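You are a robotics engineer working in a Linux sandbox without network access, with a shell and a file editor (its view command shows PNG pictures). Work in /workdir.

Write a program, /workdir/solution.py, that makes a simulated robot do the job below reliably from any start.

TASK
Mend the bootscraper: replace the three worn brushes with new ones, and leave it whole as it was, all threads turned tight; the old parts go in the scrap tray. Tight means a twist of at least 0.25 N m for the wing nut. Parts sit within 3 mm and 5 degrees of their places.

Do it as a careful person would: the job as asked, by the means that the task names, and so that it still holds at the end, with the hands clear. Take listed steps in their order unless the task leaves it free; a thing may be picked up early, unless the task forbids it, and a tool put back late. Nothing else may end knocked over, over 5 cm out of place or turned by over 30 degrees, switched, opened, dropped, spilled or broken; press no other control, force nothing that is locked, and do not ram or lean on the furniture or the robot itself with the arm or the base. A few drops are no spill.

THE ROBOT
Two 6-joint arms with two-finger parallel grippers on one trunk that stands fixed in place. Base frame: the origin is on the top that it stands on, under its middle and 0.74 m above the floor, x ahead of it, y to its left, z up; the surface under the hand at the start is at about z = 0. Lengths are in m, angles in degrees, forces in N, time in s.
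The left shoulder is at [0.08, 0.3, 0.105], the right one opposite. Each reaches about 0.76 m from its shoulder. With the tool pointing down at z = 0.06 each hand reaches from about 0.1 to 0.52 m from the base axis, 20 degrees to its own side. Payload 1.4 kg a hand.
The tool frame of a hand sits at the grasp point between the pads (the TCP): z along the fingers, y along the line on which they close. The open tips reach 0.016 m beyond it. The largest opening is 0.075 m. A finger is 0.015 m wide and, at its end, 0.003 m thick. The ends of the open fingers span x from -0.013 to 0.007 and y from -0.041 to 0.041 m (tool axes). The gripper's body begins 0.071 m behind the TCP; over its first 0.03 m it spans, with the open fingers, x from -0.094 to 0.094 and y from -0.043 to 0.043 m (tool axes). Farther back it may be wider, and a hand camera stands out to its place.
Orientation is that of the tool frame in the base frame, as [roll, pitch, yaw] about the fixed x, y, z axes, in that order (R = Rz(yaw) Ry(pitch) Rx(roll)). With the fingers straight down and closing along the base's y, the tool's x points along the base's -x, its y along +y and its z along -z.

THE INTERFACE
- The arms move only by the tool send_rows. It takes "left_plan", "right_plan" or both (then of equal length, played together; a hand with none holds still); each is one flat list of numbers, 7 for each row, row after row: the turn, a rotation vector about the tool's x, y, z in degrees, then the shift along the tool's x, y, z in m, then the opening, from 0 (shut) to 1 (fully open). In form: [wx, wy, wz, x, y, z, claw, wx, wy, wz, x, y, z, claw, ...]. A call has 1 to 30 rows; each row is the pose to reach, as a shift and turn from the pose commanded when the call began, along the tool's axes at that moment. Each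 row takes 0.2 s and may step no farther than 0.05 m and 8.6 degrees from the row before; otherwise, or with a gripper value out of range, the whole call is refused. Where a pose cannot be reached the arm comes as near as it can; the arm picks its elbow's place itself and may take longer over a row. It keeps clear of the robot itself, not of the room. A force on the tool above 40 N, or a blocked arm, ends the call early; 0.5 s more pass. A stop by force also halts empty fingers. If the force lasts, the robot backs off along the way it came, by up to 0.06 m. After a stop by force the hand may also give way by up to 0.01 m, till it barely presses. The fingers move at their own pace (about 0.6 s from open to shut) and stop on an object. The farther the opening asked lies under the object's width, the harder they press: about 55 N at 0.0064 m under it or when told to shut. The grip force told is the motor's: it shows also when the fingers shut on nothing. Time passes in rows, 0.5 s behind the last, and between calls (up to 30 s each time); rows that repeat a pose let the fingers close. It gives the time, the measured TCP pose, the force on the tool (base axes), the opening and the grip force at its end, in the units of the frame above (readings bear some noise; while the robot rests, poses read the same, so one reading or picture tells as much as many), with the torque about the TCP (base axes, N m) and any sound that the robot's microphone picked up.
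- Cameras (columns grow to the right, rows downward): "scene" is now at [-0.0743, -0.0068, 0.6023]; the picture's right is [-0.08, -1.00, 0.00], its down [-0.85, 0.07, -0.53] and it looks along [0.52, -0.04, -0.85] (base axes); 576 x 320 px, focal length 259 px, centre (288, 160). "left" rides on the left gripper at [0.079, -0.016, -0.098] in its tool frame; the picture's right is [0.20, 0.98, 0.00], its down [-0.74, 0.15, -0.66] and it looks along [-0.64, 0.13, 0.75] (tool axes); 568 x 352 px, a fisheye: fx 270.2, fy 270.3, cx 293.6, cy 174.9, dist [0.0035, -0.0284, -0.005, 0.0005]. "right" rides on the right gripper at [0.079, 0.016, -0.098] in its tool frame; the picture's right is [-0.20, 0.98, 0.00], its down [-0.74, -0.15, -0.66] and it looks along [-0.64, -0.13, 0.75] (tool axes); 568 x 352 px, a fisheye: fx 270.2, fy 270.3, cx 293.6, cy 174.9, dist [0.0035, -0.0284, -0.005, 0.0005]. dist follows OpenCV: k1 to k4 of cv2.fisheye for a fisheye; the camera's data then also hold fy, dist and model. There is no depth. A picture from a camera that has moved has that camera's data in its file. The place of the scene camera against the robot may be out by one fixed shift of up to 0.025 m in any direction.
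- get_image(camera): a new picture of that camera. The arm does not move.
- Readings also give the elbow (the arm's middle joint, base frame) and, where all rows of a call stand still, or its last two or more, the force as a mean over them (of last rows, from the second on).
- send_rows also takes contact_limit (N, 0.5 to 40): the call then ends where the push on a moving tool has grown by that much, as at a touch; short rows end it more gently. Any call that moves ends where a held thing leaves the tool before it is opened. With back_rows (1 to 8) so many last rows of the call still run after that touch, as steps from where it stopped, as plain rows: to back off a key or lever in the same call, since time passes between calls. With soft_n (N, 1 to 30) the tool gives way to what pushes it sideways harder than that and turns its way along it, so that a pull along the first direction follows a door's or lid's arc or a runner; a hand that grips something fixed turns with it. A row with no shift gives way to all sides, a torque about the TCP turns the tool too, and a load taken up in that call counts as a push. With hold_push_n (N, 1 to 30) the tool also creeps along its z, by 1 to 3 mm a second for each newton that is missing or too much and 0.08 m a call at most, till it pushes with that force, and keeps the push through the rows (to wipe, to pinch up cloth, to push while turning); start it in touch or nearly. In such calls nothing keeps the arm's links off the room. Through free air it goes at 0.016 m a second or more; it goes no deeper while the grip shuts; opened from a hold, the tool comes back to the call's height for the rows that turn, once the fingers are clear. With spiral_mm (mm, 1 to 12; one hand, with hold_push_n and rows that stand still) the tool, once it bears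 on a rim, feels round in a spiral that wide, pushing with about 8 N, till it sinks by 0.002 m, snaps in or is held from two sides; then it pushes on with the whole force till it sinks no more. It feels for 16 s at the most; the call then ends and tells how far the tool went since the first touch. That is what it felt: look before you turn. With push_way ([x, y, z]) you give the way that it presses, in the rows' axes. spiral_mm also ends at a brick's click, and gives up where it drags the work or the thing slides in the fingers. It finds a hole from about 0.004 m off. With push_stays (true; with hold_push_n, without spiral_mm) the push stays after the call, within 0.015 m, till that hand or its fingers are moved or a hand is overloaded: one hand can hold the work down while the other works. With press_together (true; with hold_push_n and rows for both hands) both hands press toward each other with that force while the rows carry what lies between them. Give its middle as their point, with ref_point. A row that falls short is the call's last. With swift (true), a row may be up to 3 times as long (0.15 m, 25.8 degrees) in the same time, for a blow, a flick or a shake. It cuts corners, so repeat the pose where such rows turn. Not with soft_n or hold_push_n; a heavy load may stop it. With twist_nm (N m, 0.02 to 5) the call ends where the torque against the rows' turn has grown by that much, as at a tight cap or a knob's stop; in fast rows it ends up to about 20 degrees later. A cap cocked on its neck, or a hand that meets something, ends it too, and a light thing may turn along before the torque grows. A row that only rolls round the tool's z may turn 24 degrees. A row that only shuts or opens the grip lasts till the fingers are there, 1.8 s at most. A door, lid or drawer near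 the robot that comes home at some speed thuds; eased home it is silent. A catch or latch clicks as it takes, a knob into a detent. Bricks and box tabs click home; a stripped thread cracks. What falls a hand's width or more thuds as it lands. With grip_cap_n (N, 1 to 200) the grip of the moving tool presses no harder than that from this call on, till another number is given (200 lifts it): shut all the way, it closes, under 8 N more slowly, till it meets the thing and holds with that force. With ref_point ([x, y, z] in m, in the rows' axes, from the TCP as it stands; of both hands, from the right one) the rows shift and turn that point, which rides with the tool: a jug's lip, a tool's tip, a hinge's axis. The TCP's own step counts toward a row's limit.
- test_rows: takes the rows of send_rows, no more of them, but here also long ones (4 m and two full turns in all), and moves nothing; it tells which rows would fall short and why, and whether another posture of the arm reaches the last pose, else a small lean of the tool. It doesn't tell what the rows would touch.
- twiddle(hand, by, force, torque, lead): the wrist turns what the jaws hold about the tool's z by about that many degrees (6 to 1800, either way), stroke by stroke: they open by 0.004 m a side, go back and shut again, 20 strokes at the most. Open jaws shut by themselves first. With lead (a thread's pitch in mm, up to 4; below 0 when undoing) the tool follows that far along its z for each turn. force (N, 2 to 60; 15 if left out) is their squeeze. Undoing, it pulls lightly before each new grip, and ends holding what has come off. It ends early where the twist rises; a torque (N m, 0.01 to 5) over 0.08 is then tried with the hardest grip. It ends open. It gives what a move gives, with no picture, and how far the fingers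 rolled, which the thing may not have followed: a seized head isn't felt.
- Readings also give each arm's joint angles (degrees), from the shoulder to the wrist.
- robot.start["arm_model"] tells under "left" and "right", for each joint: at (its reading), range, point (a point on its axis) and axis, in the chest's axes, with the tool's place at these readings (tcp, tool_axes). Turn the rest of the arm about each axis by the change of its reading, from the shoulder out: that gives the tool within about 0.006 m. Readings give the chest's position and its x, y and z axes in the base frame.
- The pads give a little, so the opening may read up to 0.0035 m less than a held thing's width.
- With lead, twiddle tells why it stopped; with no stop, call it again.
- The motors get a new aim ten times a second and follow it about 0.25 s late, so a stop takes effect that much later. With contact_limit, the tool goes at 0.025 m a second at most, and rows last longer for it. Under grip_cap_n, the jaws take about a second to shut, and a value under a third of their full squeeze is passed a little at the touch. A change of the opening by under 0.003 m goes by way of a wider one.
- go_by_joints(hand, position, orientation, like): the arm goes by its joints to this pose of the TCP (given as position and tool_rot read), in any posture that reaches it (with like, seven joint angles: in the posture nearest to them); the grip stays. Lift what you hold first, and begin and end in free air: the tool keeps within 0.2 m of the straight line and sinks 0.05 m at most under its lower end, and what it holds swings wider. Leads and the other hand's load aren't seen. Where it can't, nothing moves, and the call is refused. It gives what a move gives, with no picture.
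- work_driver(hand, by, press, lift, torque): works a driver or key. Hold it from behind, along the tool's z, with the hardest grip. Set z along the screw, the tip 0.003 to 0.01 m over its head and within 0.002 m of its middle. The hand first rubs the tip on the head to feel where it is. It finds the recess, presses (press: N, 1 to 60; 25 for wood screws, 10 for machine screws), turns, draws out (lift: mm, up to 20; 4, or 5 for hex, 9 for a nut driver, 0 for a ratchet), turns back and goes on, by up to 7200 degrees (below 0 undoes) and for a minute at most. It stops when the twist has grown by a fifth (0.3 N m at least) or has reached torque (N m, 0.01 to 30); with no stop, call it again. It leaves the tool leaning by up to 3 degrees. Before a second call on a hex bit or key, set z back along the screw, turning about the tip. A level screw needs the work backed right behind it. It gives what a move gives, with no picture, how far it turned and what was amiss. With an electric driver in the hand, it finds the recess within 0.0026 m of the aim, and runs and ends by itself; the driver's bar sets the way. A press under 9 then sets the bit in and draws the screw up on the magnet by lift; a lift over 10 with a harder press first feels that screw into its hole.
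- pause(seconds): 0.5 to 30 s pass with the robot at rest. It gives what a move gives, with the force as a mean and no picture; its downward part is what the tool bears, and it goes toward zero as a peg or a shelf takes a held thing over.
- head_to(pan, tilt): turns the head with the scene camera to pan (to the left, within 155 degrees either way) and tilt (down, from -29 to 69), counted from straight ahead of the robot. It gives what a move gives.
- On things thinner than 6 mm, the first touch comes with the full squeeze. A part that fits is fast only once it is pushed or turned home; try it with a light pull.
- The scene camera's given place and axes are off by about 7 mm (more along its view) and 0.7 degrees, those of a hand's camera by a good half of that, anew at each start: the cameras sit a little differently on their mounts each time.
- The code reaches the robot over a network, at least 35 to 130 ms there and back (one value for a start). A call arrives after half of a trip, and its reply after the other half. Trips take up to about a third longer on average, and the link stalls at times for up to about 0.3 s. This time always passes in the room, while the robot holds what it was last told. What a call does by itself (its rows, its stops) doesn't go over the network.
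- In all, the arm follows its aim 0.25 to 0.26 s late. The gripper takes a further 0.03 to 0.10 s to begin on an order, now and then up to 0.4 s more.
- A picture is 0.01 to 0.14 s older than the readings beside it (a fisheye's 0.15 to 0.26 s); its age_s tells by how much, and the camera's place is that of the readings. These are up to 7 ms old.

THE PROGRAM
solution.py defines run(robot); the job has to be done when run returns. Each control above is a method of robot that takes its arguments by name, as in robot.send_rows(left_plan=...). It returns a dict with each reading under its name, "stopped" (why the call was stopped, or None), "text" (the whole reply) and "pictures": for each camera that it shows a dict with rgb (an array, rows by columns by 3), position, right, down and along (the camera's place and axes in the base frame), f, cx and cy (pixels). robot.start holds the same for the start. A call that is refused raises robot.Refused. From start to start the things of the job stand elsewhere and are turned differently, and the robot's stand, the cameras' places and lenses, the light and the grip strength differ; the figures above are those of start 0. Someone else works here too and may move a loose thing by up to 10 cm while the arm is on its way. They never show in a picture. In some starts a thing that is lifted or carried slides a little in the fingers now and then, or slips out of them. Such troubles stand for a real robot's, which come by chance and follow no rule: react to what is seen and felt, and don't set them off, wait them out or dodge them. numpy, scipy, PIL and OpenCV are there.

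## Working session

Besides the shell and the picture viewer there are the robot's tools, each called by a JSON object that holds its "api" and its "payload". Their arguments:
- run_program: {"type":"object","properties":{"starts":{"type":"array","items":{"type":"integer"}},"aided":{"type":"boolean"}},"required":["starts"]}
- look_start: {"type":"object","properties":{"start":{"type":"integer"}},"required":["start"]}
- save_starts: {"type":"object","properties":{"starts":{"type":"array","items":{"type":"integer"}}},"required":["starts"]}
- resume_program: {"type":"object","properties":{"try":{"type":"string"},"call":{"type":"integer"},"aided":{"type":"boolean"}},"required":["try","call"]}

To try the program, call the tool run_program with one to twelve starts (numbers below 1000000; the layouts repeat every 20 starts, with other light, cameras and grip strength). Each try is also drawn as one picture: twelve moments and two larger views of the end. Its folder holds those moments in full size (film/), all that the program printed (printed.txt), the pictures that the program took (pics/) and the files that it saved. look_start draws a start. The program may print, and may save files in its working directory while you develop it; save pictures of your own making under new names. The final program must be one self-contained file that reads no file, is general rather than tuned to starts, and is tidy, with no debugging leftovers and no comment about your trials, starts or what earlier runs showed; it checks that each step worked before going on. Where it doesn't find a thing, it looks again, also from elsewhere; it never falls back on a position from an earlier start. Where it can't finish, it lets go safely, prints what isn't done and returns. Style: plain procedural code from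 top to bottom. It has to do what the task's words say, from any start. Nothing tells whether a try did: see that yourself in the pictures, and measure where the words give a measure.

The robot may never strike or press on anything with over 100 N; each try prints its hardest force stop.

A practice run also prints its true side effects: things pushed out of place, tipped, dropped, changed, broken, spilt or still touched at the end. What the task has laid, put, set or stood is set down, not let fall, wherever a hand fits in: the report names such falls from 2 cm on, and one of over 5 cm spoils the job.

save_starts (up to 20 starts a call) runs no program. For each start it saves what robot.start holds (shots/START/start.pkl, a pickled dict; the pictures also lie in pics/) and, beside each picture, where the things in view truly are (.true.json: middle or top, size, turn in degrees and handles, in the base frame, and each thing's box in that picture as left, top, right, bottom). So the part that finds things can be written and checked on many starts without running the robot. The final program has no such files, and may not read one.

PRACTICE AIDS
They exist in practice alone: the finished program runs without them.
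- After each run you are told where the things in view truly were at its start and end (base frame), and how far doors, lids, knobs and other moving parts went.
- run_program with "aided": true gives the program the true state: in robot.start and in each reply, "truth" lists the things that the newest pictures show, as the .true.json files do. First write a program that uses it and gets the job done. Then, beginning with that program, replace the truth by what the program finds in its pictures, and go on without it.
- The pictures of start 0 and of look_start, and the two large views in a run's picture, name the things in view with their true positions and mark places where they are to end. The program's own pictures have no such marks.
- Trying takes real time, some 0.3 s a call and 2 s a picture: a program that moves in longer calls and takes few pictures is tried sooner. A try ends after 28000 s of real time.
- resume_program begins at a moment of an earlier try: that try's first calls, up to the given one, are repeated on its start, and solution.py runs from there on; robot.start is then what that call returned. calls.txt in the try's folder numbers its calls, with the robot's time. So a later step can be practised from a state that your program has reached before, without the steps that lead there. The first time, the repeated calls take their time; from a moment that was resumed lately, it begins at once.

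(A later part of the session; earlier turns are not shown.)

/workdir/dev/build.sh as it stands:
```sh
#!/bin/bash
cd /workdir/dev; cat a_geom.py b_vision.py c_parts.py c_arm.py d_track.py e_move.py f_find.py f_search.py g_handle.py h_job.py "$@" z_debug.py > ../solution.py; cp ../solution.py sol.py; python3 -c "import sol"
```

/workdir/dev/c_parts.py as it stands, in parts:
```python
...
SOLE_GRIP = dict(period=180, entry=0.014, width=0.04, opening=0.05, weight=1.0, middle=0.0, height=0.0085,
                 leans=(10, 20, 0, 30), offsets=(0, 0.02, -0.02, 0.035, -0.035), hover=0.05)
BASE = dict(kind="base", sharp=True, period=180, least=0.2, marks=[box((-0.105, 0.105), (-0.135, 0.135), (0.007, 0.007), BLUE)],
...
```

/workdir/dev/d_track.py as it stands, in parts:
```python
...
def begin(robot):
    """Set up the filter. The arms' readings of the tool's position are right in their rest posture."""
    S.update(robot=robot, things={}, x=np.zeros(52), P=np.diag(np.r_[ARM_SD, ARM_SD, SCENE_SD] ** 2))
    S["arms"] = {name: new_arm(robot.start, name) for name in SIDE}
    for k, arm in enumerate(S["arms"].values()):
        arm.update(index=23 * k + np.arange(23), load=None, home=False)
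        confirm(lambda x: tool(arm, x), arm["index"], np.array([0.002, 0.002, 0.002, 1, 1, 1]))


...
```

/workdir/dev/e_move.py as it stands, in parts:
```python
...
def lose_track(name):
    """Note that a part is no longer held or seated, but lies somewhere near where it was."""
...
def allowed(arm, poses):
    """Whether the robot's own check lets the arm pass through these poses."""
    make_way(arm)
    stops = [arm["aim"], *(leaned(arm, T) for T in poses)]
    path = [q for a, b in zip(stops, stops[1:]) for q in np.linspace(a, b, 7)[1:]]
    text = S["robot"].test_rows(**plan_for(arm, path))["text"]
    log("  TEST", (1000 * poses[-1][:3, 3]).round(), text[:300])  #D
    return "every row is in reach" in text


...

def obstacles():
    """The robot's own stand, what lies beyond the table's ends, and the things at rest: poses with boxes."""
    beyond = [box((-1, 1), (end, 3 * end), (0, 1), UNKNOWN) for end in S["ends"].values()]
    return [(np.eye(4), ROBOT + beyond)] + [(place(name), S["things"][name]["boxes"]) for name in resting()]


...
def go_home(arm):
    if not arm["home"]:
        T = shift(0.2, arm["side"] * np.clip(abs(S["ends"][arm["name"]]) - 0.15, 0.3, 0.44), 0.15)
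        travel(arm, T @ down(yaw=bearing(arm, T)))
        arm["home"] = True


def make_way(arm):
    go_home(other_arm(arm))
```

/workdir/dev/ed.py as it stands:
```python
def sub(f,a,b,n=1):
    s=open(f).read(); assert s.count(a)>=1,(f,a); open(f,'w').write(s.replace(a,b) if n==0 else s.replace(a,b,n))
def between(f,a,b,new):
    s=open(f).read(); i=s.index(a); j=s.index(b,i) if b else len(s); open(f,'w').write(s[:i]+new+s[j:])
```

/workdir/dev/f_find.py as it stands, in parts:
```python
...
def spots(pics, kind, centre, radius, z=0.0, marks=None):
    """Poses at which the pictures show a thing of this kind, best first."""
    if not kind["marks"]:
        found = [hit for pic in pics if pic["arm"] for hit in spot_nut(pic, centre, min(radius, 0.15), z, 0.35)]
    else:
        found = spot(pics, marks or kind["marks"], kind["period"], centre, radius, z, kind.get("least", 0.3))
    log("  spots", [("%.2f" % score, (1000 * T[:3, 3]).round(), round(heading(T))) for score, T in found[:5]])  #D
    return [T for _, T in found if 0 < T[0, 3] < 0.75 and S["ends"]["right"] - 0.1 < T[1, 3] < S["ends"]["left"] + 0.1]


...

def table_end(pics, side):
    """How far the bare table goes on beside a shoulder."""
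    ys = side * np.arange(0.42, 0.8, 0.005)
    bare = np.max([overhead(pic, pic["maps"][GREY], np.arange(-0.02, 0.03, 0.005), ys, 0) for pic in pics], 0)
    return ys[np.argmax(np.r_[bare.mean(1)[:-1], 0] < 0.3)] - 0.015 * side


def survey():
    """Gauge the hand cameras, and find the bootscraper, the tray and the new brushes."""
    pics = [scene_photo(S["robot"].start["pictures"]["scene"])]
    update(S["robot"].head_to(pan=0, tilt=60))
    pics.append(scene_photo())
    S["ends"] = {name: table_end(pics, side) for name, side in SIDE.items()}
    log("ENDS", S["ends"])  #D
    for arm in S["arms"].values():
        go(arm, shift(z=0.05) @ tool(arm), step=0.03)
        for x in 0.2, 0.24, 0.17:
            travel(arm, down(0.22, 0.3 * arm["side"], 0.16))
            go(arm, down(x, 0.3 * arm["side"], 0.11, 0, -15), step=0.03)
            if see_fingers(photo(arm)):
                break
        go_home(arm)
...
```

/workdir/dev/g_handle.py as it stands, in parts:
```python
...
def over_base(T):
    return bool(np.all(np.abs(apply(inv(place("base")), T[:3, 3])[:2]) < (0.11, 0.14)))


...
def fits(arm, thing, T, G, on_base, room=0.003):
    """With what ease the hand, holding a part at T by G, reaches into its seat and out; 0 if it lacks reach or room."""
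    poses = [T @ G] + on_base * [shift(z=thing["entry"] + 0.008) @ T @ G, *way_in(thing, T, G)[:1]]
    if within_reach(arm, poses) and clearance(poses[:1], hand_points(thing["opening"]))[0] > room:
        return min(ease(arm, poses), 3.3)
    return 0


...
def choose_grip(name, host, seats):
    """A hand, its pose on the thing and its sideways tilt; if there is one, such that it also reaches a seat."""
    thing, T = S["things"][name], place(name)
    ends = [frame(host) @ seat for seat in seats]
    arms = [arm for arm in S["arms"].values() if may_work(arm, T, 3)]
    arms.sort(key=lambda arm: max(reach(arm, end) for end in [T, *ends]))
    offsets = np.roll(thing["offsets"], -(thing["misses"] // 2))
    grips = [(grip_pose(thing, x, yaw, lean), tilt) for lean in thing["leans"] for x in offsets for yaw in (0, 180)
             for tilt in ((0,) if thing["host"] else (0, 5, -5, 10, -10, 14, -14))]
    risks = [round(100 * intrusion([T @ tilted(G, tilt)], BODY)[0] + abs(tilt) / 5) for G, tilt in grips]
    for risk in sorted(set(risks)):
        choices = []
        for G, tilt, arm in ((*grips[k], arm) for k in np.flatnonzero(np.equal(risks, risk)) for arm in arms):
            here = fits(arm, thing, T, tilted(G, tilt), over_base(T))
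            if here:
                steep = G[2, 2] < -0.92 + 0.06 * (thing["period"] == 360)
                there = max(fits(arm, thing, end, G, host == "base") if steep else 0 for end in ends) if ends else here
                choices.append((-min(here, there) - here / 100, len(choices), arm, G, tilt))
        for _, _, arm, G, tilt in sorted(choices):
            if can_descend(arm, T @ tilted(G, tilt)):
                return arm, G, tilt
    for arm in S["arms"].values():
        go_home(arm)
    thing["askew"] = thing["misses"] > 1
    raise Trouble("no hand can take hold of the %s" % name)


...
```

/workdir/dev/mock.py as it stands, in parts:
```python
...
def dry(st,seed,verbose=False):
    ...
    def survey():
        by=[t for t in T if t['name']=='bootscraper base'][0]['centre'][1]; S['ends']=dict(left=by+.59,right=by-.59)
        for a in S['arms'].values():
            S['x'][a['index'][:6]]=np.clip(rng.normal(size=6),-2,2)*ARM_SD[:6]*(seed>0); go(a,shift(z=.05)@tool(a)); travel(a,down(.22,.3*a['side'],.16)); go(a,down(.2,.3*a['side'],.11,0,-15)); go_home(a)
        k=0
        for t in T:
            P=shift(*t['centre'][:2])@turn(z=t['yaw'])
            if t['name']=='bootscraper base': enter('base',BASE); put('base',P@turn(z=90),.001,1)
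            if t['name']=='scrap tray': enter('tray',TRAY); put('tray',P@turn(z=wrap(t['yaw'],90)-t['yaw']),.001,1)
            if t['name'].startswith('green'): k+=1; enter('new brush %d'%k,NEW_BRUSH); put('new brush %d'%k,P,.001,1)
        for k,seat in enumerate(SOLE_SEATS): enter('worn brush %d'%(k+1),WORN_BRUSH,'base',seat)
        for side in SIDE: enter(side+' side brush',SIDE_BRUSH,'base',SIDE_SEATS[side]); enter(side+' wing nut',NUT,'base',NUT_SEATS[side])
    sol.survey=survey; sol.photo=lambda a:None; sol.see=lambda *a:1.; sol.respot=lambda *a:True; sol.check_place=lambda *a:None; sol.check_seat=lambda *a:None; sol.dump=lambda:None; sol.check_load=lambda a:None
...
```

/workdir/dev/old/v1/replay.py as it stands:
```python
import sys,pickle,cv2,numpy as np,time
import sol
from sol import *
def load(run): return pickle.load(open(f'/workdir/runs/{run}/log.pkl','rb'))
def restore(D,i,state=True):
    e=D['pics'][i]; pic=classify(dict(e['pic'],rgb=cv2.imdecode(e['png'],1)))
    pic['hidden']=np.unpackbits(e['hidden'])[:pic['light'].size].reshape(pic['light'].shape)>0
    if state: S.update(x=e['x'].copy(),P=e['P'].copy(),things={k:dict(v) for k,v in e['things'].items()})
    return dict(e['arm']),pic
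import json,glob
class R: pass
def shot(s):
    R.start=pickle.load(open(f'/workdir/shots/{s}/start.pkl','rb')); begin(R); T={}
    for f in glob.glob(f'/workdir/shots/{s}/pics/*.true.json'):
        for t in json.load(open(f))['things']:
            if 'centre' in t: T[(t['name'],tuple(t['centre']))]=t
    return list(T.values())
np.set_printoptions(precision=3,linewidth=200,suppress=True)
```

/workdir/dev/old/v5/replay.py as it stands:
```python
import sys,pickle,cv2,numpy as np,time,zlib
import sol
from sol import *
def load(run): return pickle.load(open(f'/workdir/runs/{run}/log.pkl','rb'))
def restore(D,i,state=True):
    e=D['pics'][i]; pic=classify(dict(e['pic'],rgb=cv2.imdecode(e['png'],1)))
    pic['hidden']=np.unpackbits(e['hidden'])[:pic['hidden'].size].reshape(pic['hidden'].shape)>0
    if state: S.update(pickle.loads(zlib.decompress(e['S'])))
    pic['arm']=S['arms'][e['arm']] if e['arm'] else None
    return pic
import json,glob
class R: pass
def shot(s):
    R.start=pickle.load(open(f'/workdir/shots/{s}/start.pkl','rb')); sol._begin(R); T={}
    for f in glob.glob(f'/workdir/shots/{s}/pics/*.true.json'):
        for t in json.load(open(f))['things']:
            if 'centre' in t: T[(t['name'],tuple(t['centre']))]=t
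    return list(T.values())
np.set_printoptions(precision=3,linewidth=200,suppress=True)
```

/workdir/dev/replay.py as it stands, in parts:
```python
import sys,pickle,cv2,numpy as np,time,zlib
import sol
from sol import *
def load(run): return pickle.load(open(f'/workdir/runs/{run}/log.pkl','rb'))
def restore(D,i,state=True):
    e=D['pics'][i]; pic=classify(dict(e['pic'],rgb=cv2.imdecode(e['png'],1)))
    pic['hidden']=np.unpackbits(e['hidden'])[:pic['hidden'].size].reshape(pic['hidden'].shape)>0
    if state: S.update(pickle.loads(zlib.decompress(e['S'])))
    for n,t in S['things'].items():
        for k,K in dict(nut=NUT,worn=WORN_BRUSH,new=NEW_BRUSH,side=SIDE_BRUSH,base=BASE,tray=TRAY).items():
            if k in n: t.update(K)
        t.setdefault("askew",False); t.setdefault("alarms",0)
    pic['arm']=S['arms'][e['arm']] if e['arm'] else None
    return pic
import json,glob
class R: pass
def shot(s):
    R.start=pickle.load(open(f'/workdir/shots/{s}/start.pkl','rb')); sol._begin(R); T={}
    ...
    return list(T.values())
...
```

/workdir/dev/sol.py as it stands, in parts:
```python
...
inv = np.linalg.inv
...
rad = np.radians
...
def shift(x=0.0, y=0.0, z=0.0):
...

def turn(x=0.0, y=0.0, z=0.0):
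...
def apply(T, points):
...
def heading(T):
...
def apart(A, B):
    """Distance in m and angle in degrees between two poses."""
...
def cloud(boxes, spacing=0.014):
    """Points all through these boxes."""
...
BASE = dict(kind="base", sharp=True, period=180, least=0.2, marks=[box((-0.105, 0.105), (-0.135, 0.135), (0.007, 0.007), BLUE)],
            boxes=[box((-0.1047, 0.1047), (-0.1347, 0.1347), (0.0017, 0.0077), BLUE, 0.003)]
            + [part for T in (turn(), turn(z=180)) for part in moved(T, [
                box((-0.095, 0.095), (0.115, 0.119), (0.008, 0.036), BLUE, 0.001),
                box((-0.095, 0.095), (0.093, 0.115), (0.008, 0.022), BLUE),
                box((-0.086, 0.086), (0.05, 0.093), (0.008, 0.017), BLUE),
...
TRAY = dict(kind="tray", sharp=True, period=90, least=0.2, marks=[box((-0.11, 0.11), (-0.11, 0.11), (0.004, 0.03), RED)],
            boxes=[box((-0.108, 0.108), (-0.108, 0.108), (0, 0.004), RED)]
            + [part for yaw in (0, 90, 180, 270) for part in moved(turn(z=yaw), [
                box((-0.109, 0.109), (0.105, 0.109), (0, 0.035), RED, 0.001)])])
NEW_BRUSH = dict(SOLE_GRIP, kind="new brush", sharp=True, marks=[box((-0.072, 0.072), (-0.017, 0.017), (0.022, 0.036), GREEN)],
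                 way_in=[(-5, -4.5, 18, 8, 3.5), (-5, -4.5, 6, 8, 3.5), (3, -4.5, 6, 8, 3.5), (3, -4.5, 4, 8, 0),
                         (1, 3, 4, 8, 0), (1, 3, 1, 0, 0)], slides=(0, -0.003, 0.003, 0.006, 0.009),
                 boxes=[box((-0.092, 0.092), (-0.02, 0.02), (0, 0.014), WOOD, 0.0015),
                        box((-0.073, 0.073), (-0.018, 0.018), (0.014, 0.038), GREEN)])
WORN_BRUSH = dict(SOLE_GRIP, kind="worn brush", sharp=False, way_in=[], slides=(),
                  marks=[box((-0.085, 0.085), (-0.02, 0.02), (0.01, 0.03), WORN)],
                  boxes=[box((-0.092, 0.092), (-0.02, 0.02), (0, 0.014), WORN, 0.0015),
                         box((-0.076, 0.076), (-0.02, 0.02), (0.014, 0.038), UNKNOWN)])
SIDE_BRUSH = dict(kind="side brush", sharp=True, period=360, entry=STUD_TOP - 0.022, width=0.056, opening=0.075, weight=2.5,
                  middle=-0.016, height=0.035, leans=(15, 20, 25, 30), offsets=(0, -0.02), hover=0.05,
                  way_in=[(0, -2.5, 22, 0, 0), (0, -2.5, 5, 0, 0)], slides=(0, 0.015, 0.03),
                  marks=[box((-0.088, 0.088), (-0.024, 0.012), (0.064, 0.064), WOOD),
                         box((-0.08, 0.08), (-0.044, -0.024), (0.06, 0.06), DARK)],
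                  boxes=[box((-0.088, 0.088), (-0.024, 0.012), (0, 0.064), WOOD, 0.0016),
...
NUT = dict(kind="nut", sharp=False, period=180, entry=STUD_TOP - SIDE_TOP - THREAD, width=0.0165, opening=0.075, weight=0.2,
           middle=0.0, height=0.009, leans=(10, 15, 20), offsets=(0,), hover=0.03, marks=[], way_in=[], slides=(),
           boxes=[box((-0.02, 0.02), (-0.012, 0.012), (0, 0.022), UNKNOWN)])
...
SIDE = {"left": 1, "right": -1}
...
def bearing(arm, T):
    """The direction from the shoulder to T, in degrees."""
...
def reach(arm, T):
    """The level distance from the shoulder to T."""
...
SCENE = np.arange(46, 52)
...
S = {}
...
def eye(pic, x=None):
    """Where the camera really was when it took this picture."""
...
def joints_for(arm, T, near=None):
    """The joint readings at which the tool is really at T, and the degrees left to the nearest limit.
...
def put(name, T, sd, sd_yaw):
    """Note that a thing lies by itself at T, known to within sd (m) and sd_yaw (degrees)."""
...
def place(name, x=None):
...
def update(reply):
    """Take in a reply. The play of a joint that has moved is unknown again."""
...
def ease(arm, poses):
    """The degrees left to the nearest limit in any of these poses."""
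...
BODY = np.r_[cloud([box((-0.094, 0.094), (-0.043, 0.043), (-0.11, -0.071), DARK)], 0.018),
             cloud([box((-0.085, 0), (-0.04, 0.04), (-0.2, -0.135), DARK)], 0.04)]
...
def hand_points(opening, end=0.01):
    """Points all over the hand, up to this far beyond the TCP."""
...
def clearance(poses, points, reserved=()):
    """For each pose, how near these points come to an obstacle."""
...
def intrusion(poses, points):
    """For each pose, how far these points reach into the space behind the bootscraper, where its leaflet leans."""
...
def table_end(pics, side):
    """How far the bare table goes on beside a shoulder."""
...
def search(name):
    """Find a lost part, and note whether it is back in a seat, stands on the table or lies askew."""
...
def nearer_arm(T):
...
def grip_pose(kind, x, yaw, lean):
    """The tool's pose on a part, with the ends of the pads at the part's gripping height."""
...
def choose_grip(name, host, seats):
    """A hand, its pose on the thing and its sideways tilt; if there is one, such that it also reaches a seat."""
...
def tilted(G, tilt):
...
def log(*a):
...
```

```bash
cd /workdir/dev; cat > t_far.py <<'E'
from replay import *
import itertools
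for s in range(20):
    tr=shot(s); S["ends"]={"left":.8,"right":-.8}
    for t in tr:
        if not t['name'].startswith('green'): continue
        c=np.array(t['centre']); 
        if c[2]>.022: continue
        T=shift(c[0],c[1])@turn(z=t['yaw']); arm=nearer_arm(T); r=reach(arm,T)
        if r<.50: continue
        out=[]
        for err in 0,.012:
            T2=shift(err)@T
            for offs in (0,.02,.035),(.05,),(.065,):
                best=max((ease(arm,[T2@tilted(grip_pose(NEW_BRUSH,sg*x,yaw,lean),tilt)])-abs(tilt)/1000,sg*x,lean,tilt) for x in offs for sg in (1,-1) for yaw in (0,180) for lean in (10,20,30) for tilt in (0,10,-10,14,-14))
                b0=max(ease(arm,[T2@tilted(grip_pose(NEW_BRUSH,sg*x,yaw,lean),0)]) for x in offs for sg in (1,-1) for yaw in (0,180) for lean in (10,20,30))
                out.append('%.1f/%.1f'%(best[0],b0))
        print(s,c,t['yaw'],'reach %.3f'%r,'bearing %.0f'%bearing(arm,T),out)
E
python3 t_far.py
```

```text
1 [0.578 0.259 0.019] -163.0 reach 0.520 bearing -5 ['10.7/9.6', '11.4/10.3', '12.1/11.0', '10.1/8.9', '10.8/9.7', '11.5/10.4']
3 [0.516 0.563 0.019] 129.0 reach 0.526 bearing 30 ['6.0/-99.0', '5.8/-99.0', '5.7/-99.0', '5.2/-99.0', '5.0/-99.0', '4.9/-99.0']
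4 [0.552 0.445 0.019] 90.0 reach 0.513 bearing 16 ['8.0/2.8', '8.0/2.8', '8.0/2.8', '7.2/1.0', '7.2/1.1', '7.2/1.0']
13 [0.644 0.198 0.019] -62.0 reach 0.593 bearing -10 ['4.7/-99.0', '5.3/-99.0', '5.9/-0.6', '3.4/-99.0', '4.2/-99.0', '4.9/-99.0']
14 [0.528 0.107 0.019] -17.0 reach 0.506 bearing -22 ['10.9/10.9', '11.7/11.6', '12.4/12.4', '10.3/10.3', '11.1/11.1', '11.9/11.8']
15 [0.572 0.198 0.019] -43.0 reach 0.522 bearing -11 ['10.5/8.7', '11.2/9.4', '11.8/10.0', '9.9/8.0', '10.6/8.7', '11.2/9.4']
```

```bash
cd /workdir/dev; cat > t_far2.py <<'E'
from replay import *
D=load('018_start73'); c=[c for c in D['checks'] if c[0]==11][0]; S.update(pickle.loads(zlib.decompress(c[2])))
name='new brush 3'; T=place(name); arm=S['arms']['left']; th=S['things'][name]
print(T[:3,3],heading(T),S['x'][arm['index']][:6], arm['points'][0])
rows=[]
for x in (0,.02,-.02,.035,-.035,.05,-.05,.065,-.065):
  for yaw in 0,180:
    for lean in 10,20,30,40:
      for tilt in 0,5,-5,10,-10,14,-14:
        P=T@tilted(grip_pose(th,x,yaw,lean),tilt); q,m=joints_for(arm,P)
        if m>-50: rows.append((round(ease(arm,[P]),1),x,yaw,lean,tilt,q.round(0),round(clearance([P],hand_points(.05))[0],3),round(intrusion([P],BODY)[0],3)))
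for r in sorted(rows,key=lambda r:-r[0])[:22]: print(r)
E
python3 t_far2.py
```

```text
[0.652 0.2   0.   ] -62.13749443910947 [-0.199 -0.052  0.042 -1.948  1.307 -5.538] [ 0.06   0.3   -0.041]
(np.float64(6.5), -0.065, 0, 40, -14, array([ -2.,  46.,  69.,  33.,  62., -45.]), np.float64(0.002), np.float64(0.0))
(np.float64(6.1), -0.05, 0, 40, -14, array([ -0.,  48.,  66.,  34.,  63., -44.]), np.float64(0.002), np.float64(0.0))
(np.float64(5.6), -0.035, 0, 40, -14, array([  1.,  50.,  63.,  34.,  63., -42.]), np.float64(0.002), np.float64(0.002))
(np.float64(5.3), -0.065, 0, 40, -10, array([ -2.,  50.,  62.,  41.,  59., -48.]), np.float64(0.003), np.float64(0.0))
(np.float64(5.0), -0.02, 0, 40, -14, array([  3.,  52.,  60.,  35.,  64., -41.]), np.float64(0.002), np.float64(0.012))
(np.float64(4.8), -0.05, 0, 40, -10, array([ -1.,  52.,  59.,  41.,  60., -46.]), np.float64(0.003), np.float64(0.0))
(np.float64(4.5), -0.065, 0, 30, -14, array([  1.,  51.,  57.,  46.,  71., -47.]), np.float64(0.002), np.float64(0.0))
(np.float64(4.3), -0.035, 0, 40, -10, array([  1.,  54.,  56.,  42.,  60., -45.]), np.float64(0.003), np.float64(0.005))
(np.float64(4.0), 0, 0, 40, -14, array([  5.,  55.,  54.,  37.,  65., -39.]), np.float64(0.002), np.float64(0.03))
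(np.float64(3.8), -0.05, 0, 30, -14, array([  3.,  54.,  53.,  47.,  72., -46.]), np.float64(0.002), np.float64(0.009))
(np.float64(3.6), -0.02, 0, 40, -10, array([  2.,  56.,  52.,  43.,  61., -43.]), np.float64(0.003), np.float64(0.012))
(np.float64(3.5), -0.065, 0, 40, -5, array([ -3.,  56.,  51.,  51.,  56., -51.]), np.float64(0.004), np.float64(0.0))
(np.float64(3.0), -0.035, 0, 30, -14, array([  4.,  56.,  48.,  49.,  72., -45.]), np.float64(0.002), np.float64(0.017))
(np.float64(3.0), -0.065, 0, 30, -10, array([  1.,  56.,  48.,  54.,  68., -49.]), np.float64(0.003), np.float64(0.0))
(np.float64(2.9), 0.02, 0, 40, -14, array([  6.,  59.,  47.,  40.,  66., -38.]), np.float64(0.002), np.float64(0.04))
(np.float64(2.8), -0.05, 0, 40, -5, array([ -2.,  58.,  47.,  52.,  56., -49.]), np.float64(0.004), np.float64(0.0))
(np.float64(2.5), 0, 0, 40, -10, array([  4.,  59.,  45.,  45.,  62., -41.]), np.float64(0.003), np.float64(0.026))
(np.float64(2.1), -0.035, 0, 40, -5, array([ -0.,  60.,  43.,  53.,  57., -48.]), np.float64(0.004), np.float64(0.001))
(np.float64(2.1), -0.05, 0, 30, -10, array([  2.,  59.,  43.,  56.,  69., -48.]), np.float64(0.003), np.float64(0.01))
(np.float64(2.0), -0.02, 0, 30, -14, array([  5.,  59.,  42.,  51.,  73., -43.]), np.float64(0.002), np.float64(0.03))
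(np.float64(1.8), 0.035, 0, 40, -14, array([  8.,  62.,  41.,  42.,  67., -37.]), np.float64(0.002), np.float64(0.05))
(np.float64(1.7), -0.065, 0, 20, -14, array([  4.,  59.,  40.,  60.,  80., -48.]), np.float64(0.002), np.float64(0.016))
```

```bash
cd /workdir/dev; cat > t_ends.py <<'E'
from replay import *
import re
for r in sorted(glob.glob('../runs/01[5-8]*')):
    try: D=load(r.split('/')[-1])
    except Exception: continue
    if not D['pics'] or D['pics'][0]['arm']: continue
    m=re.search(r'base \[(\S+), (\S+)\]','\n'.join(D['lines']))
    if not m: continue
    by=float(m.group(2))
    p0=restore(D,0); p1=restore(D,1)
    out=[]
    for k in (3,4,8):
        c=[c for c in D['checks'] if c[0]==k]
        if not c: continue
        S.update(pickle.loads(zlib.decompress(c[0][2])))
        e0=S['ends']; 
        for p in p0,p1: p['camera']=eye(p)
        e1={n:table_end([p0,p1],s) for n,s in SIDE.items()}
        out.append('shift %5.0f re %4.0f %4.0f'%(1000*S['x'][SCENE[1]],1000*(e1['left']-by-.6),-1000*(e1['right']-by+.6)))
    if out: print(r[-11:],'by %.3f'%by,'raw %4.0f %4.0f |'%(1000*(e0['left']-by-.6),-1000*(e0['right']-by+.6)),' | '.join(out))
E
python3 t_ends.py
```

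```text
017_start23 by 0.192 raw  -27   17 | shift    10 re  -22   -3 | shift    11 re  -22   -3 | shift    13 re  -17   -3
017_start24 by 0.092 raw   23  -23 | shift   -15 re   -7  -18 | shift   -15 re   -7  -13 | shift   -15 re   -7  -13
017_start32 by 0.093 raw   -8    8 | shift    -0 re  -13   -7 | shift    -0 re  -13   -7 | shift    -2 re  -18   -7
017_start35 by -0.108 raw  -22   -8 | shift     5 re  -12   -8 | shift     5 re  -12   -8
017_start37 by -0.058 raw   23  -43 | shift   -15 re   -7  -33 | shift   -15 re   -7  -33 | shift   -18 re  -12  -33
017_start41 by -0.108 raw  -17   12 | shift     1 re  -17  -13 | shift     1 re  -17  -13 | shift     0 re  -17  -13
017_start47 by -0.058 raw  -22   32 | shift    11 re  -12  -13 | shift    11 re  -12  -13 | shift     8 re  -17   -8
017_start48 by 0.192 raw   -7   12 | shift     7 re  -22   -3 | shift     6 re  -17   -3 | shift    11 re  -12   -3
018_start55 by -0.108 raw    3    7 | shift     2 re   -7  -23 | shift     2 re   -7  -23 | shift     2 re   -7  -23
018_start60 by -0.108 raw   -7    2 | shift    -1 re   -7  -18 | shift    -1 re   -7  -18 | shift     0 re   -7  -18
018_start61 by -0.108 raw    3   -8 | shift    -8 re  -12  -18 | shift    -8 re  -12  -18 | shift    -9 re  -12  -18
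018_start62 by -0.008 raw   -2   -8 | shift    -9 re  -17  -13 | shift    -8 re  -17  -18 | shift    -9 re  -17  -18
018_start65 by -0.058 raw   33  -23 | shift   -24 re   -7  -23 | shift   -25 re   -7  -23
018_start66 by -0.108 raw   -2  -23 | shift    -4 re   -7  -23 | shift    -4 re   -7  -23 | shift    -5 re  -12  -23
018_start68 by 0.192 raw   -7   -3 | shift     2 re   -7   -3 | shift     2 re   -7   -3 | shift     3 re   -7   -3
018_start69 by -0.008 raw    3    7 | shift     3 re   -7  -13 | shift     2 re   -7  -13 | shift    -0 re  -12   -8
018_start73 by -0.108 raw    3   -8 | shift     0 re  -12  -23 | shift    -0 re  -12  -23 | shift     0 re  -12  -23
018_start74 by -0.108 raw   -2   12 | shift     5 re  -12  -18 | shift     5 re  -12  -18 | shift     3 re  -12  -13
018_start78 by -0.058 raw    3  -53 | shift    -2 re   -7  -48 | shift    -3 re   -7  -48 | shift    -8 re  -12  -43
018_start79 by -0.108 raw    8   12 | shift   -10 re  -12  -18 | shift   -11 re  -12  -18 | shift   -12 re  -12  -18
```

```bash
cd /workdir/runs; for r in 018*; do echo -n "$r: "; grep -h "PARK" $r/log.txt | sed 's/  PARK //; s/ room 0.02$//; s/wing nut/N/; s/side brush/S/; s/ brush / /; s/\. */ /g; s/right/r/; s/left/l/' | tr -d '[]' | tr '\n' ';' | cut -c1-200; echo; done; cd ../dev; cat mock.py
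```

```text
018_start55: r N   20 -480 ;r S  100 -540 ;l N  180 -160 ;l S  300 -580 ;new 3 180 20 ;new 2 120 -80  room 0 008;l N  180 -160 ;

018_start60: r N  200 -460 ;r S  100 -540 ;l N  260 -600 ;l S  100 -620  room 0 008;new 3 180 0 ;new 2 180 0 ;

018_start61: r N  200 -460 ;r S  100 -540 ;l N  200 -180 ;l S  340 -580 ;new 1 180 0 ;l N  200 -180 ;

018_start62: r N   40 -500 ;r S  220 -480 ;l N 160 500 ;l S 260 440 ;new 1 180 0 ;r S  220 -480 ;

018_start65: r N  260 -540 ;r S  100 -540 ;l N  80 480 ;l N  80 480 ;l N  80 480 ;l N  80 480 ;l N  80 480 ;l N  80 480 ;l N  80 480 ;l N  80 480 ;l N  80 480 ;l N  80 480 ;l N  80 480 ;l N  80 480 ;l N  80 480 ;l

018_start66: r N   40 -480 ;r S  140 -520 ;l N  200 -180 ;l S  320 -580 ;new 1 180 0 ;

018_start68: r N 220 420 ;r S  20 540 ;l N 100 580 ;l S 180 700 ;worn 1 180 0 ;

018_start69: r N   40 -520 ;r S  220 -480 ;l N 280 340 ;l S 240 460 ;new 1 180 0 ;

018_start73: r N  200 -460 ;r S  100 -540 ;l N  280 -600 ;l S  180 -160 ;new 2 200 60 ;new 1 200 60 ;

018_start74: r N   40 -480 ;r S  140 -520 ;l N  100 -120 ;l S  320 -580 ;

018_start78: r N  160 -460 ;r S  100 -520 ;l N 260 340 ;l S 240 460 ;

018_start79: r N  160 -140 ;r S   80 -540 ;l N   20 -480 ;l S  280 -580 ;new 2 180 40 ;l N   20 -480  room 0 008;l N   20 -480  room 0 008;l N   20 -480  room 0 008;

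"""Kinematic dry run of the planning on the saved layouts: mock.py seed start..."""
from replay import *
import sol
from scipy.spatial.transform import Rotation as Rot
class Mock:
    class Refused(Exception): pass
    def __init__(s,start): s.start=start; s.t=0; s.q={}; s.cmd={}; s.gap={}; s.tw=0; s.leaf=9; s.h={}
    def reply(s,stopped=None,**k):
        r=dict(stopped=stopped,time_s=s.t,**k)
        for n,a in S['arms'].items():
            q=s.q.get(n,a["motors"]); T=forward(a,q)[0]; g=s.gap.get(n,.075)
            r.update({n+'_position':T[:3,3],n+'_tool_rot':Rot.from_matrix(T[:3,:3]).as_euler('xyz',degrees=True),n+'_joint angles':np.insert(q,2,0),n+'_finger_gap':g,n+'_gripper_force':50*(a['opening']==0),n+'_ft_force':[0,0,0],n+'_moment':[0,0,.6]})
        return r
    def test_rows(s,**k): return dict(text='every row is in reach')
    def go_by_joints(s,**k): raise s.Refused()
    def pause(s,**k): s.t+=.5; return s.reply()
    def head_to(s,**k): s.t+=1; return s.reply()
    def send_rows(s,left_plan=None,right_plan=None,swift=False,**o):
        n='left' if left_plan else 'right'; a=S['arms'][n]; rows=np.array(left_plan or right_plan).reshape(-1,7); assert len(rows)<=30
        C=s.cmd.get(n,a['read']); q=s.q.get(n,a["motors"]); last=C; aim=q; k=3 if swift else 1
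        for r in rows:
            T=C@nudge(np.r_[r[3:6],rad(r[:3])]); d,g=apart(last,T); assert d<=.05*k and g<=8.6*k,(d,g); last=T
            aim,m=inverse(a,T,aim); assert m and min(*(aim-a['range'][:,0]),*(a['range'][:,1]-aim))>0,('limit',aim); s.q2=min(getattr(s,'q2',99),aim[2]); tgt=aim-strain(a,aim)-sag(a,aim); fr=FRICTION+DRAG*(reach(a,T)-.2); q=tgt-np.clip(tgt-q,-fr,fr); s.t+=.2
            pts=hand_points(s.gap.get(n,.075))
            if a['load']: pts=np.r_[pts,apply(a['load']['seat'],cloud(a['load']['boxes']))]
            E=a['chest']
            for ax,p,an in zip(a['axes'][:2],a['points'][:2],rad(q-a['at'])): E=E@pose(rot(ax*an),p-rot(ax*an)@p)
            s.elbow=min(getattr(s,'elbow',9),S['ends']['left']-apply(E,a['points'][2])[1])
            P=apply(tool(a,q=q),pts); L=s.L; x0=L['centre'][0]-L['size'][1]/2
            lf=np.max([(x0+.73*P[:,2]-P[:,0])*.81,np.abs(P[:,1]-L['centre'][1])-.21,P[:,2]-.265],0).min(); s.leaf=min(s.leaf,lf)
            cl=clearance([tool(a,q=q)],pts)[0] if sys._getframe(4).f_code.co_name=='travel' else 1
            if cl<.006: log('CLOSE',round(1000*cl),(1000*tool(a,q=q)[:3,3]).round())
            if a['load'] and sys._getframe(4).f_code.co_name=='travel': s.h.setdefault(a['load']['kind'],[]).append(P[:,2].min())
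            if lf<.02: log("LEAF",round(1000*lf),(1000*tool(a,q=q)[:3,3]).round())
        s.cmd[n]=last; s.q[n]=q; s.t+=.5; op=rows[-1,6]*.075
        if op==0:
            if a['load']: op=a['load']['width']
            else: op=min((t for t in S['things'].values() if 'width' in t),key=lambda t:norm(apply(place(t['name']),(0,t['middle'],t['height']))-tool(a,q=q)[:3,3]))['width']
        s.t+=abs(op-s.gap.get(n,.075))*6; s.gap[n]=op
        if 'twist_nm' in o:
            s.tw+=1
            if s.tw%13==0: s.cmd[n]=forward(a,q)[0]; return s.reply('twist')
        return s.reply()
def dry(st,seed,verbose=False):
    T=shot(st); m=Mock(R.start); m.L=[t for t in T if t['name']=='leaflet'][0]; rng=np.random.default_rng(seed*100+st)
    DBG.update(lines=[],moves=[],checks=[],step=0,calls=0,depth=0)
    def survey():
        by=[t for t in T if t['name']=='bootscraper base'][0]['centre'][1]; S['ends']=dict(left=by+.59,right=by-.59)
        for a in S['arms'].values():
            S['x'][a['index'][:6]]=np.clip(rng.normal(size=6),-2,2)*ARM_SD[:6]*(seed>0); go(a,shift(z=.05)@tool(a)); travel(a,down(.22,.3*a['side'],.16)); go(a,down(.2,.3*a['side'],.11,0,-15)); go_home(a)
        k=0
        for t in T:
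            P=shift(*t['centre'][:2])@turn(z=t['yaw'])
            if t['name']=='bootscraper base': enter('base',BASE); put('base',P@turn(z=90),.001,1)
            if t['name']=='scrap tray': enter('tray',TRAY); put('tray',P@turn(z=wrap(t['yaw'],90)-t['yaw']),.001,1)
            if t['name'].startswith('green'): k+=1; enter('new brush %d'%k,NEW_BRUSH); put('new brush %d'%k,P,.001,1)
        for k,seat in enumerate(SOLE_SEATS): enter('worn brush %d'%(k+1),WORN_BRUSH,'base',seat)
        for side in SIDE: enter(side+' side brush',SIDE_BRUSH,'base',SIDE_SEATS[side]); enter(side+' wing nut',NUT,'base',NUT_SEATS[side])
    sol.survey=survey; sol.photo=lambda a:None; sol.see=lambda *a:1.; sol.respot=lambda *a:True; sol.check_place=lambda *a:None; sol.check_seat=lambda *a:None; sol.dump=lambda:None; sol.check_load=lambda a:None
    t0=time.time(); sol.run(m); L=DBG['lines']
    sp=[-float(l.split()[6]) for l in L if l.startswith(' travel')]
    print('start',st,'t %.0f cpu %.0f'%(m.t,time.time()-t0),'leaf %.0f elbow %.0f q2 %.0f'%(1000*m.leaf,1000*m.elbow,m.q2),'lack',sorted(sp)[:3],'close',sorted(int(l.split()[1]) for l in L if l.startswith('CLOSE'))[:3],{k[:4]:(len(v),round(1000*np.mean(v)),round(1000*np.max(v))) for k,v in m.h.items()},'|',' '.join(l.split()[1][0]+l.split()[2][0]+':'+l.split()[4][0]+l.split()[-2]+('/'+l.split()[-1] if l.split()[-1]!='0' else '') for l in L if l.startswith('GRIP')),[l for l in L if l.startswith(('TROUBLE','NOT'))][:3],flush=True)
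    open('/tmp/mock_%d.txt'%st,'w').write('\n'.join(L))
    return draw(st,m.L)
def draw(st,L):
    im=np.full((320,620,3),235,np.uint8); px=lambda P:np.round(np.c_[320-400*P[:,1],300-400*P[:,0]]).astype(np.int32)
    def poly(T,b,c): cv2.polylines(im,[px(apply(T,[(b[0][0],b[0][1],0),(b[1][0],b[0][1],0),(b[1][0],b[1][1],0),(b[0][0],b[1][1],0)]))],True,c,1)
    for b in ROBOT+[box((0,.7),S['ends'].values(),(0,0),0)]: poly(np.eye(4),b,(0,0,0))
    poly(shift(*L['centre'][:2]),box((-.096,.096),(-.21,.21),(0,0),0),(150,150,150))
    for c in DBG['checks']+[(0,0,zlib.compress(state()))]:
        S.update(pickle.loads(zlib.decompress(c[2])))
        for n in hosted(None):
            for b in S['things'][n]['boxes'][:2]: poly(place(n),b,{'n':(0,160,0),'b':(200,0,0),'t':(0,0,200),'w':(0,100,160)}.get(n[0],(160,0,160)))
    for e,f in zip(DBG['moves'],DBG['moves'][1:]):
        if e['load'] and not f['load'] and e['tool'][2,3]<.022: cv2.circle(im,tuple(px(e['tool'][None,:3,3])[0]),3,(0,120,255),-1)
    cv2.putText(im,str(st),(4,16),0,.6,(0,0,0),2); return im
if __name__=='__main__':
    ims=[dry(int(st),int(sys.argv[1])) for st in sys.argv[2:]]
    while len(ims)%3: ims.append(ims[0]*0)
    cv2.imwrite('/workdir/pics/m.png',np.vstack([np.hstack(ims[i:i+3]) for i in range(0,len(ims),3)]))
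```

```bash
cd /workdir/dev; cat > t_cover.py <<'E'
from replay import *
import sol
D=load('018_start55'); c=[c for c in D['checks'] if c[0]==2][0]; S.update(pickle.loads(zlib.decompress(c[2])))
for n in list(S['things']):
    if n.startswith('new'): del S['things'][n]
sol.can_descend=lambda *a:True; sol.go_home=lambda a:None
name=sys.argv[1]
for n,t in S['things'].items():
    for k,K in dict(nut=NUT,worn=WORN_BRUSH,new=NEW_BRUSH,side=SIDE_BRUSH,base=BASE,tray=TRAY).items():
        if k in n: t.update(K)
ys=np.arange(-.66,0.01,.04)
print('     ',' '.join('%4.0f'%(100*y) for y in ys))
for x in np.arange(.22,-.05,-.04):
    row=[]
    for y in ys:
        s=''
        for yaw in 0,45,90,135:
            T=shift(x,y)@turn(z=yaw); th=S['things'][name]; th['lost']=True; th['misses']=0
            free=clearance([T],cloud(th['boxes'],.01))[0]>.002; th['lost']=False
            if not free: s+=' '; continue
            put(name,T,.001,1)
            try: choose_grip(name,None,[]); s+='+'
            except Trouble: s+='X'
        row.append(s)
    print('%4.0f '%(100*x),' '.join(row),flush=True)
E
(OMP_NUM_THREADS=1 python3 t_cover.py "right wing nut" > /tmp/a.txt &  OMP_NUM_THREADS=1 python3 t_cover.py "right side brush" > /tmp/b.txt; wait); cat /tmp/a.txt /tmp/b.txt
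```

```text
       -66  -62  -58  -54  -50  -46  -42  -38  -34  -30  -26  -22  -18  -14  -10   -6   -2
  22  +XXX ++++ ++++ +++X +++X +X+X +X+X XX+X XX+X XXX+ XX+X   X    X    X    X    X    X 
  18  +XXX ++++ ++++ ++++ ++++ ++++ +++X X++X X++X XX+X XX++ XX++ +X++ ++++ ++++ ++++ ++++
  14  +XXX ++++ ++++ ++++ ++++ ++X+ ++XX XXXX XXXX XXXX XXXX XXXX +XX+ ++X+ ++++ X+++ X+++
  10  +XXX ++++ ++++ ++++ ++++ ++X+ +                             +    ++X+ ++++ XX+X XXXX
   6  +XXX ++++ ++++ ++++ ++++ ++X+ +                             +    ++X+ ++XX  X       
   2  +XXX ++++ ++++ ++++ ++++ ++X+ +                             +    ++XX XXXX          
  -2    X    +    +    +    +    X    X    X    X    X    X    X    X    X    X           
       -66  -62  -58  -54  -50  -46  -42  -38  -34  -30  -26  -22  -18  -14  -10   -6   -2
  22  X    ++++ +  + +                +                 X                                 
  18  X    ++++ ++++ + ++   +    +    +    +    +    +    +    ++   +    +    +    +    + 
  14  X    ++++ ++++ ++++ ++++ +++  +++    X    X    X    X    X    ++ + ++ ++++  +++  +++
  10  X    ++++ ++++ ++++ ++++ ++   +                                  +  + +++   ++   ++ 
   6  X    ++++ ++++ ++++ ++++ +    +                                  +    ++            
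   2         +    +    +    +                                                             
  -2         +    +    +    +    X                                                        
```

```bash
cd /workdir/dev; cat > e1.py <<'E'
from ed import *
# table ends follow the scene camera's place
sub('f_find.py','''def table_end(pics, side):
    """How far the bare table goes on beside a shoulder."""''','''def end_in_view(pics, side):
    """The ray in which the last picture shows the end of the bare table beside a shoulder."""''')
sub('f_find.py','''    return ys[np.argmax(np.r_[bare.mean(1)[:-1], 0] < 0.3)] - 0.015 * side
''','''    end = ys[np.argmax(np.r_[bare.mean(1)[:-1], 0] < 0.3)] - 0.015 * side
    return dict(arm=None, given=pics[-1]["given"], ray=apply(inv(eye(pics[-1])), (0, end, 0)))
''')
sub('f_find.py','''    S["ends"] = {name: table_end(pics, side) for name, side in SIDE.items()}
    log("ENDS", S["ends"])  #D''','''    S["ends"] = {side: end_in_view(pics, side) for side in (1, -1)}
    log("ENDS", table_end(1), table_end(-1))  #D''')
sub('f_find.py','''0 < T[0, 3] < 0.75 and S["ends"]["right"] - 0.1 < T[1, 3] < S["ends"]["left"] + 0.1]''','''-0.05 < T[0, 3] < 0.75 and table_end(-1) - 0.1 < T[1, 3] < table_end(1) + 0.1]''')
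sub('e_move.py','''def obstacles():''','''def table_end(side):
    """How far the table goes on to this side, by the scene camera's place as it is known by now."""
    camera = eye(S["ends"][side])
    ray = camera[:3, :3] @ S["ends"][side]["ray"]
    return camera[1, 3] - camera[2, 3] * ray[1] / ray[2]


def wrist_room(arm, T):
    """How far the housing of the wrist, which stands out away from the shoulder, is from the table's end."""
    wrist = T @ shift(z=-0.185)
    return arm["side"] * (table_end(arm["side"]) - wrist[1, 3] - 0.04 * np.sin(rad(bearing(arm, wrist)))) - 0.04


def obstacles():''')
sub('e_move.py','''for end in S["ends"].values()]''','''for end in (table_end(1), table_end(-1))]''')
sub('e_move.py','''abs(S["ends"][arm["name"]])''','''abs(table_end(arm["side"]))''')
sub('e_move.py','''    """Whether the robot's own check lets the arm pass through these poses."""
    make_way(arm)
''','''    """Whether the arm has room to pass through these poses, and has not been held up at any of them."""
    if any(wrist_room(arm, T) < 0.012 or any(apart(T, snag)[0] < 0.05 for snag in arm["snags"]) for T in poses):
        return False
    make_way(arm)
''')
sub('d_track.py','''load=None, home=False)''','''load=None, home=False, snags=[])''')
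sub('g_handle.py','''fits(arm, thing, T, tilted(G, tilt), over_base(T))''','''fits(arm, thing, T, tilted(G, tilt), over_base(T), 0.003 - abs(tilt) / 5000)''')
sub('g_handle.py','''+ abs(tilt) / 5) for G, tilt in grips]''','''+ abs(tilt) / 5 + 2 * (abs(G[0, 3]) > 0.045)) for G, tilt in grips]''')
sub('g_handle.py','''    thing["askew"] = thing["misses"] > 1
''','''    if thing["misses"]:
        lose_track(name)
''')
sub('c_parts.py','offsets=(0, 0.02, -0.02, 0.035, -0.035)','offsets=(0, 0.02, -0.02, 0.035, -0.035, 0.06, -0.06)')
E
PYTHONPATH=. python3 e1.py; grep -n "held up" -B8 e_move.py | tail -12; grep -n "t[0-9]* c[0-9]* l" ../runs/018_start65/log.txt | tail -12 | cut -c1-220; grep -c "held up" ../runs/01[5-8]*/log.txt | grep -v ":0"
```

```text
167-def allowed(arm, poses):
168:    """Whether the arm has room to pass through these poses, and has not been held up at any of them."""
--
336-    path = way_to(arm, T, opening)
337-    if not path:
338-        raise Trouble("the %s arm finds no way to %s" % (arm["name"], T[:3, 3].round(2)))
339-    path = [arm["q"], *path]
340-    stopped = follow_joints(arm, path[1:], opening)
341-    if stopped or apart(tool(arm), T)[0] > 0.015:
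342-        got = norm(path - arm["q"], axis=1).argmin()
343-        follow_joints(arm, path[max(got - 4, 0):max(got, 1) if stopped else -1][::-1])
344:        raise Trouble("the %s arm was held up on its way" % arm["name"])
402:t353 c228 l [109.7 446.7  44.3] yaw -3.3 z [ 8.9 -3.1] lag [13.6 -5.   1.2  4.5  0.7 10. ] F [-0.9  0.9 -0.1] Mz 0.0 gap 15.4 59.4  stopped in row 4 (left hand): the arm was blocked (forearm on something outside); th
403:t354 c229 l [129.4 444.5  37.7] yaw -4.0 z [ 8.2 -4.7] lag [-0.1 -0.3 -0.4 -0.2 -0.2 -0.1] F [-0.7 -1.  -0.4] Mz -0.01 gap 15.4 58.8   {'hardest press of base, trunk or arm so far': '64 N'}
408:t357 c232 l [125.5 445.8  42.6] yaw -3.5 z [ 8.6 -3.8] lag [18.6 -3.   0.4  3.3  0.8 14.8] F [0.5 0.4 0.1] Mz -0.05 gap 15.4 58.6  stopped in row 3 (left hand): the arm was blocked; the commanded pose is now the meas
409:t358 c233 l [128.5 442.3  36.8] yaw -3.9 z [ 7.8 -5.4] lag [-0.3 -0.3 -0.4  0.8 -0.1 -0.3] F [-2.3 -0.6  0.9] Mz -0.01 gap 15.4 58.9   {'the left forearm leant on something, up to 4 N': '', 'hardest press of base, tr
414:t360 c236 l [122.  444.2  42.5] yaw -3.6 z [ 8.3 -4.3] lag [17.9 -3.1  0.5  3.9  0.8 13.9] F [-1.3 -0.4  0.1] Mz -0.02 gap 15.4 59.1  stopped in row 3 (left hand): the arm was blocked; the commanded pose is now the m
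415:t361 c237 l [128.  441.6  37.1] yaw -3.8 z [ 7.5 -5.7] lag [-0.3 -0.3 -0.6  0.7 -0.1 -0.4] F [-0.8 -3.4  0.3] Mz -0.01 gap 15.4 59.2   {'the left forearm leant on something, up to 5 N': '', 'hardest press of base, tr
420:t364 c240 l [121.8 443.7  43.2] yaw -3.4 z [ 8.1 -4.5] lag [18.  -3.   0.3  4.3  1.  14.2] F [-1.2  1.   1.3] Mz -0.03 gap 15.4 59.1  stopped in row 3 (left hand): the arm was blocked (forearm on something outside); 
421:t365 c241 l [127.  440.6  36. ] yaw -3.7 z [ 7.2 -6. ] lag [-0.3 -0.3 -0.3  0.3 -0.1 -0.3] F [-0.2 -2.4  0.9] Mz 0.04 gap 15.4 59.3   {'hardest press of base, trunk or arm so far': '64 N'}
426:t367 c244 l [116.4 443.7  43.4] yaw -3.2 z [ 8.1 -4.2] lag [16.4 -3.7  0.7  4.6  1.1 12.9] F [-0.9 -1.2 -0.4] Mz 0.01 gap 15.4 59.1  stopped in row 4 (left hand): the arm was blocked; the commanded pose is now the me
427:t368 c245 l [127.9 439.1  34.3] yaw -3.8 z [ 6.8 -6.6] lag [ 0.1  0.1 -0.2  0.2 -0.2 -0.1] F [-3.  -1.6 -0.9] Mz -0.05 gap 15.4 59.0   {'the left forearm leant on something, up to 7 N': '', 'hardest press of base, tr
432:t371 c248 l [123.5 438.8  42.2] yaw -4.2 z [ 6.8 -6.6] lag [19.5 -1.4 -0.2  5.5  1.2 14.6] F [-0.7  0.2 -1.1] Mz 0.0 gap 15.4 59.2  stopped in row 3 (left hand): the arm was blocked; the commanded pose is now the mea
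433:t372 c249 l [127.7 438.1  35.5] yaw -3.6 z [ 6.6 -6.9] lag [-0.2 -0.4 -0.9  0.9  0.4  0. ] F [-1.5  0.9  1.3] Mz -0.04 gap 15.4 59.0   {'hardest press of base, trunk or arm so far': '64 N'}
../runs/017_start41/log.txt:9
../runs/017_start48/log.txt:2
../runs/018_start65/log.txt:14
```

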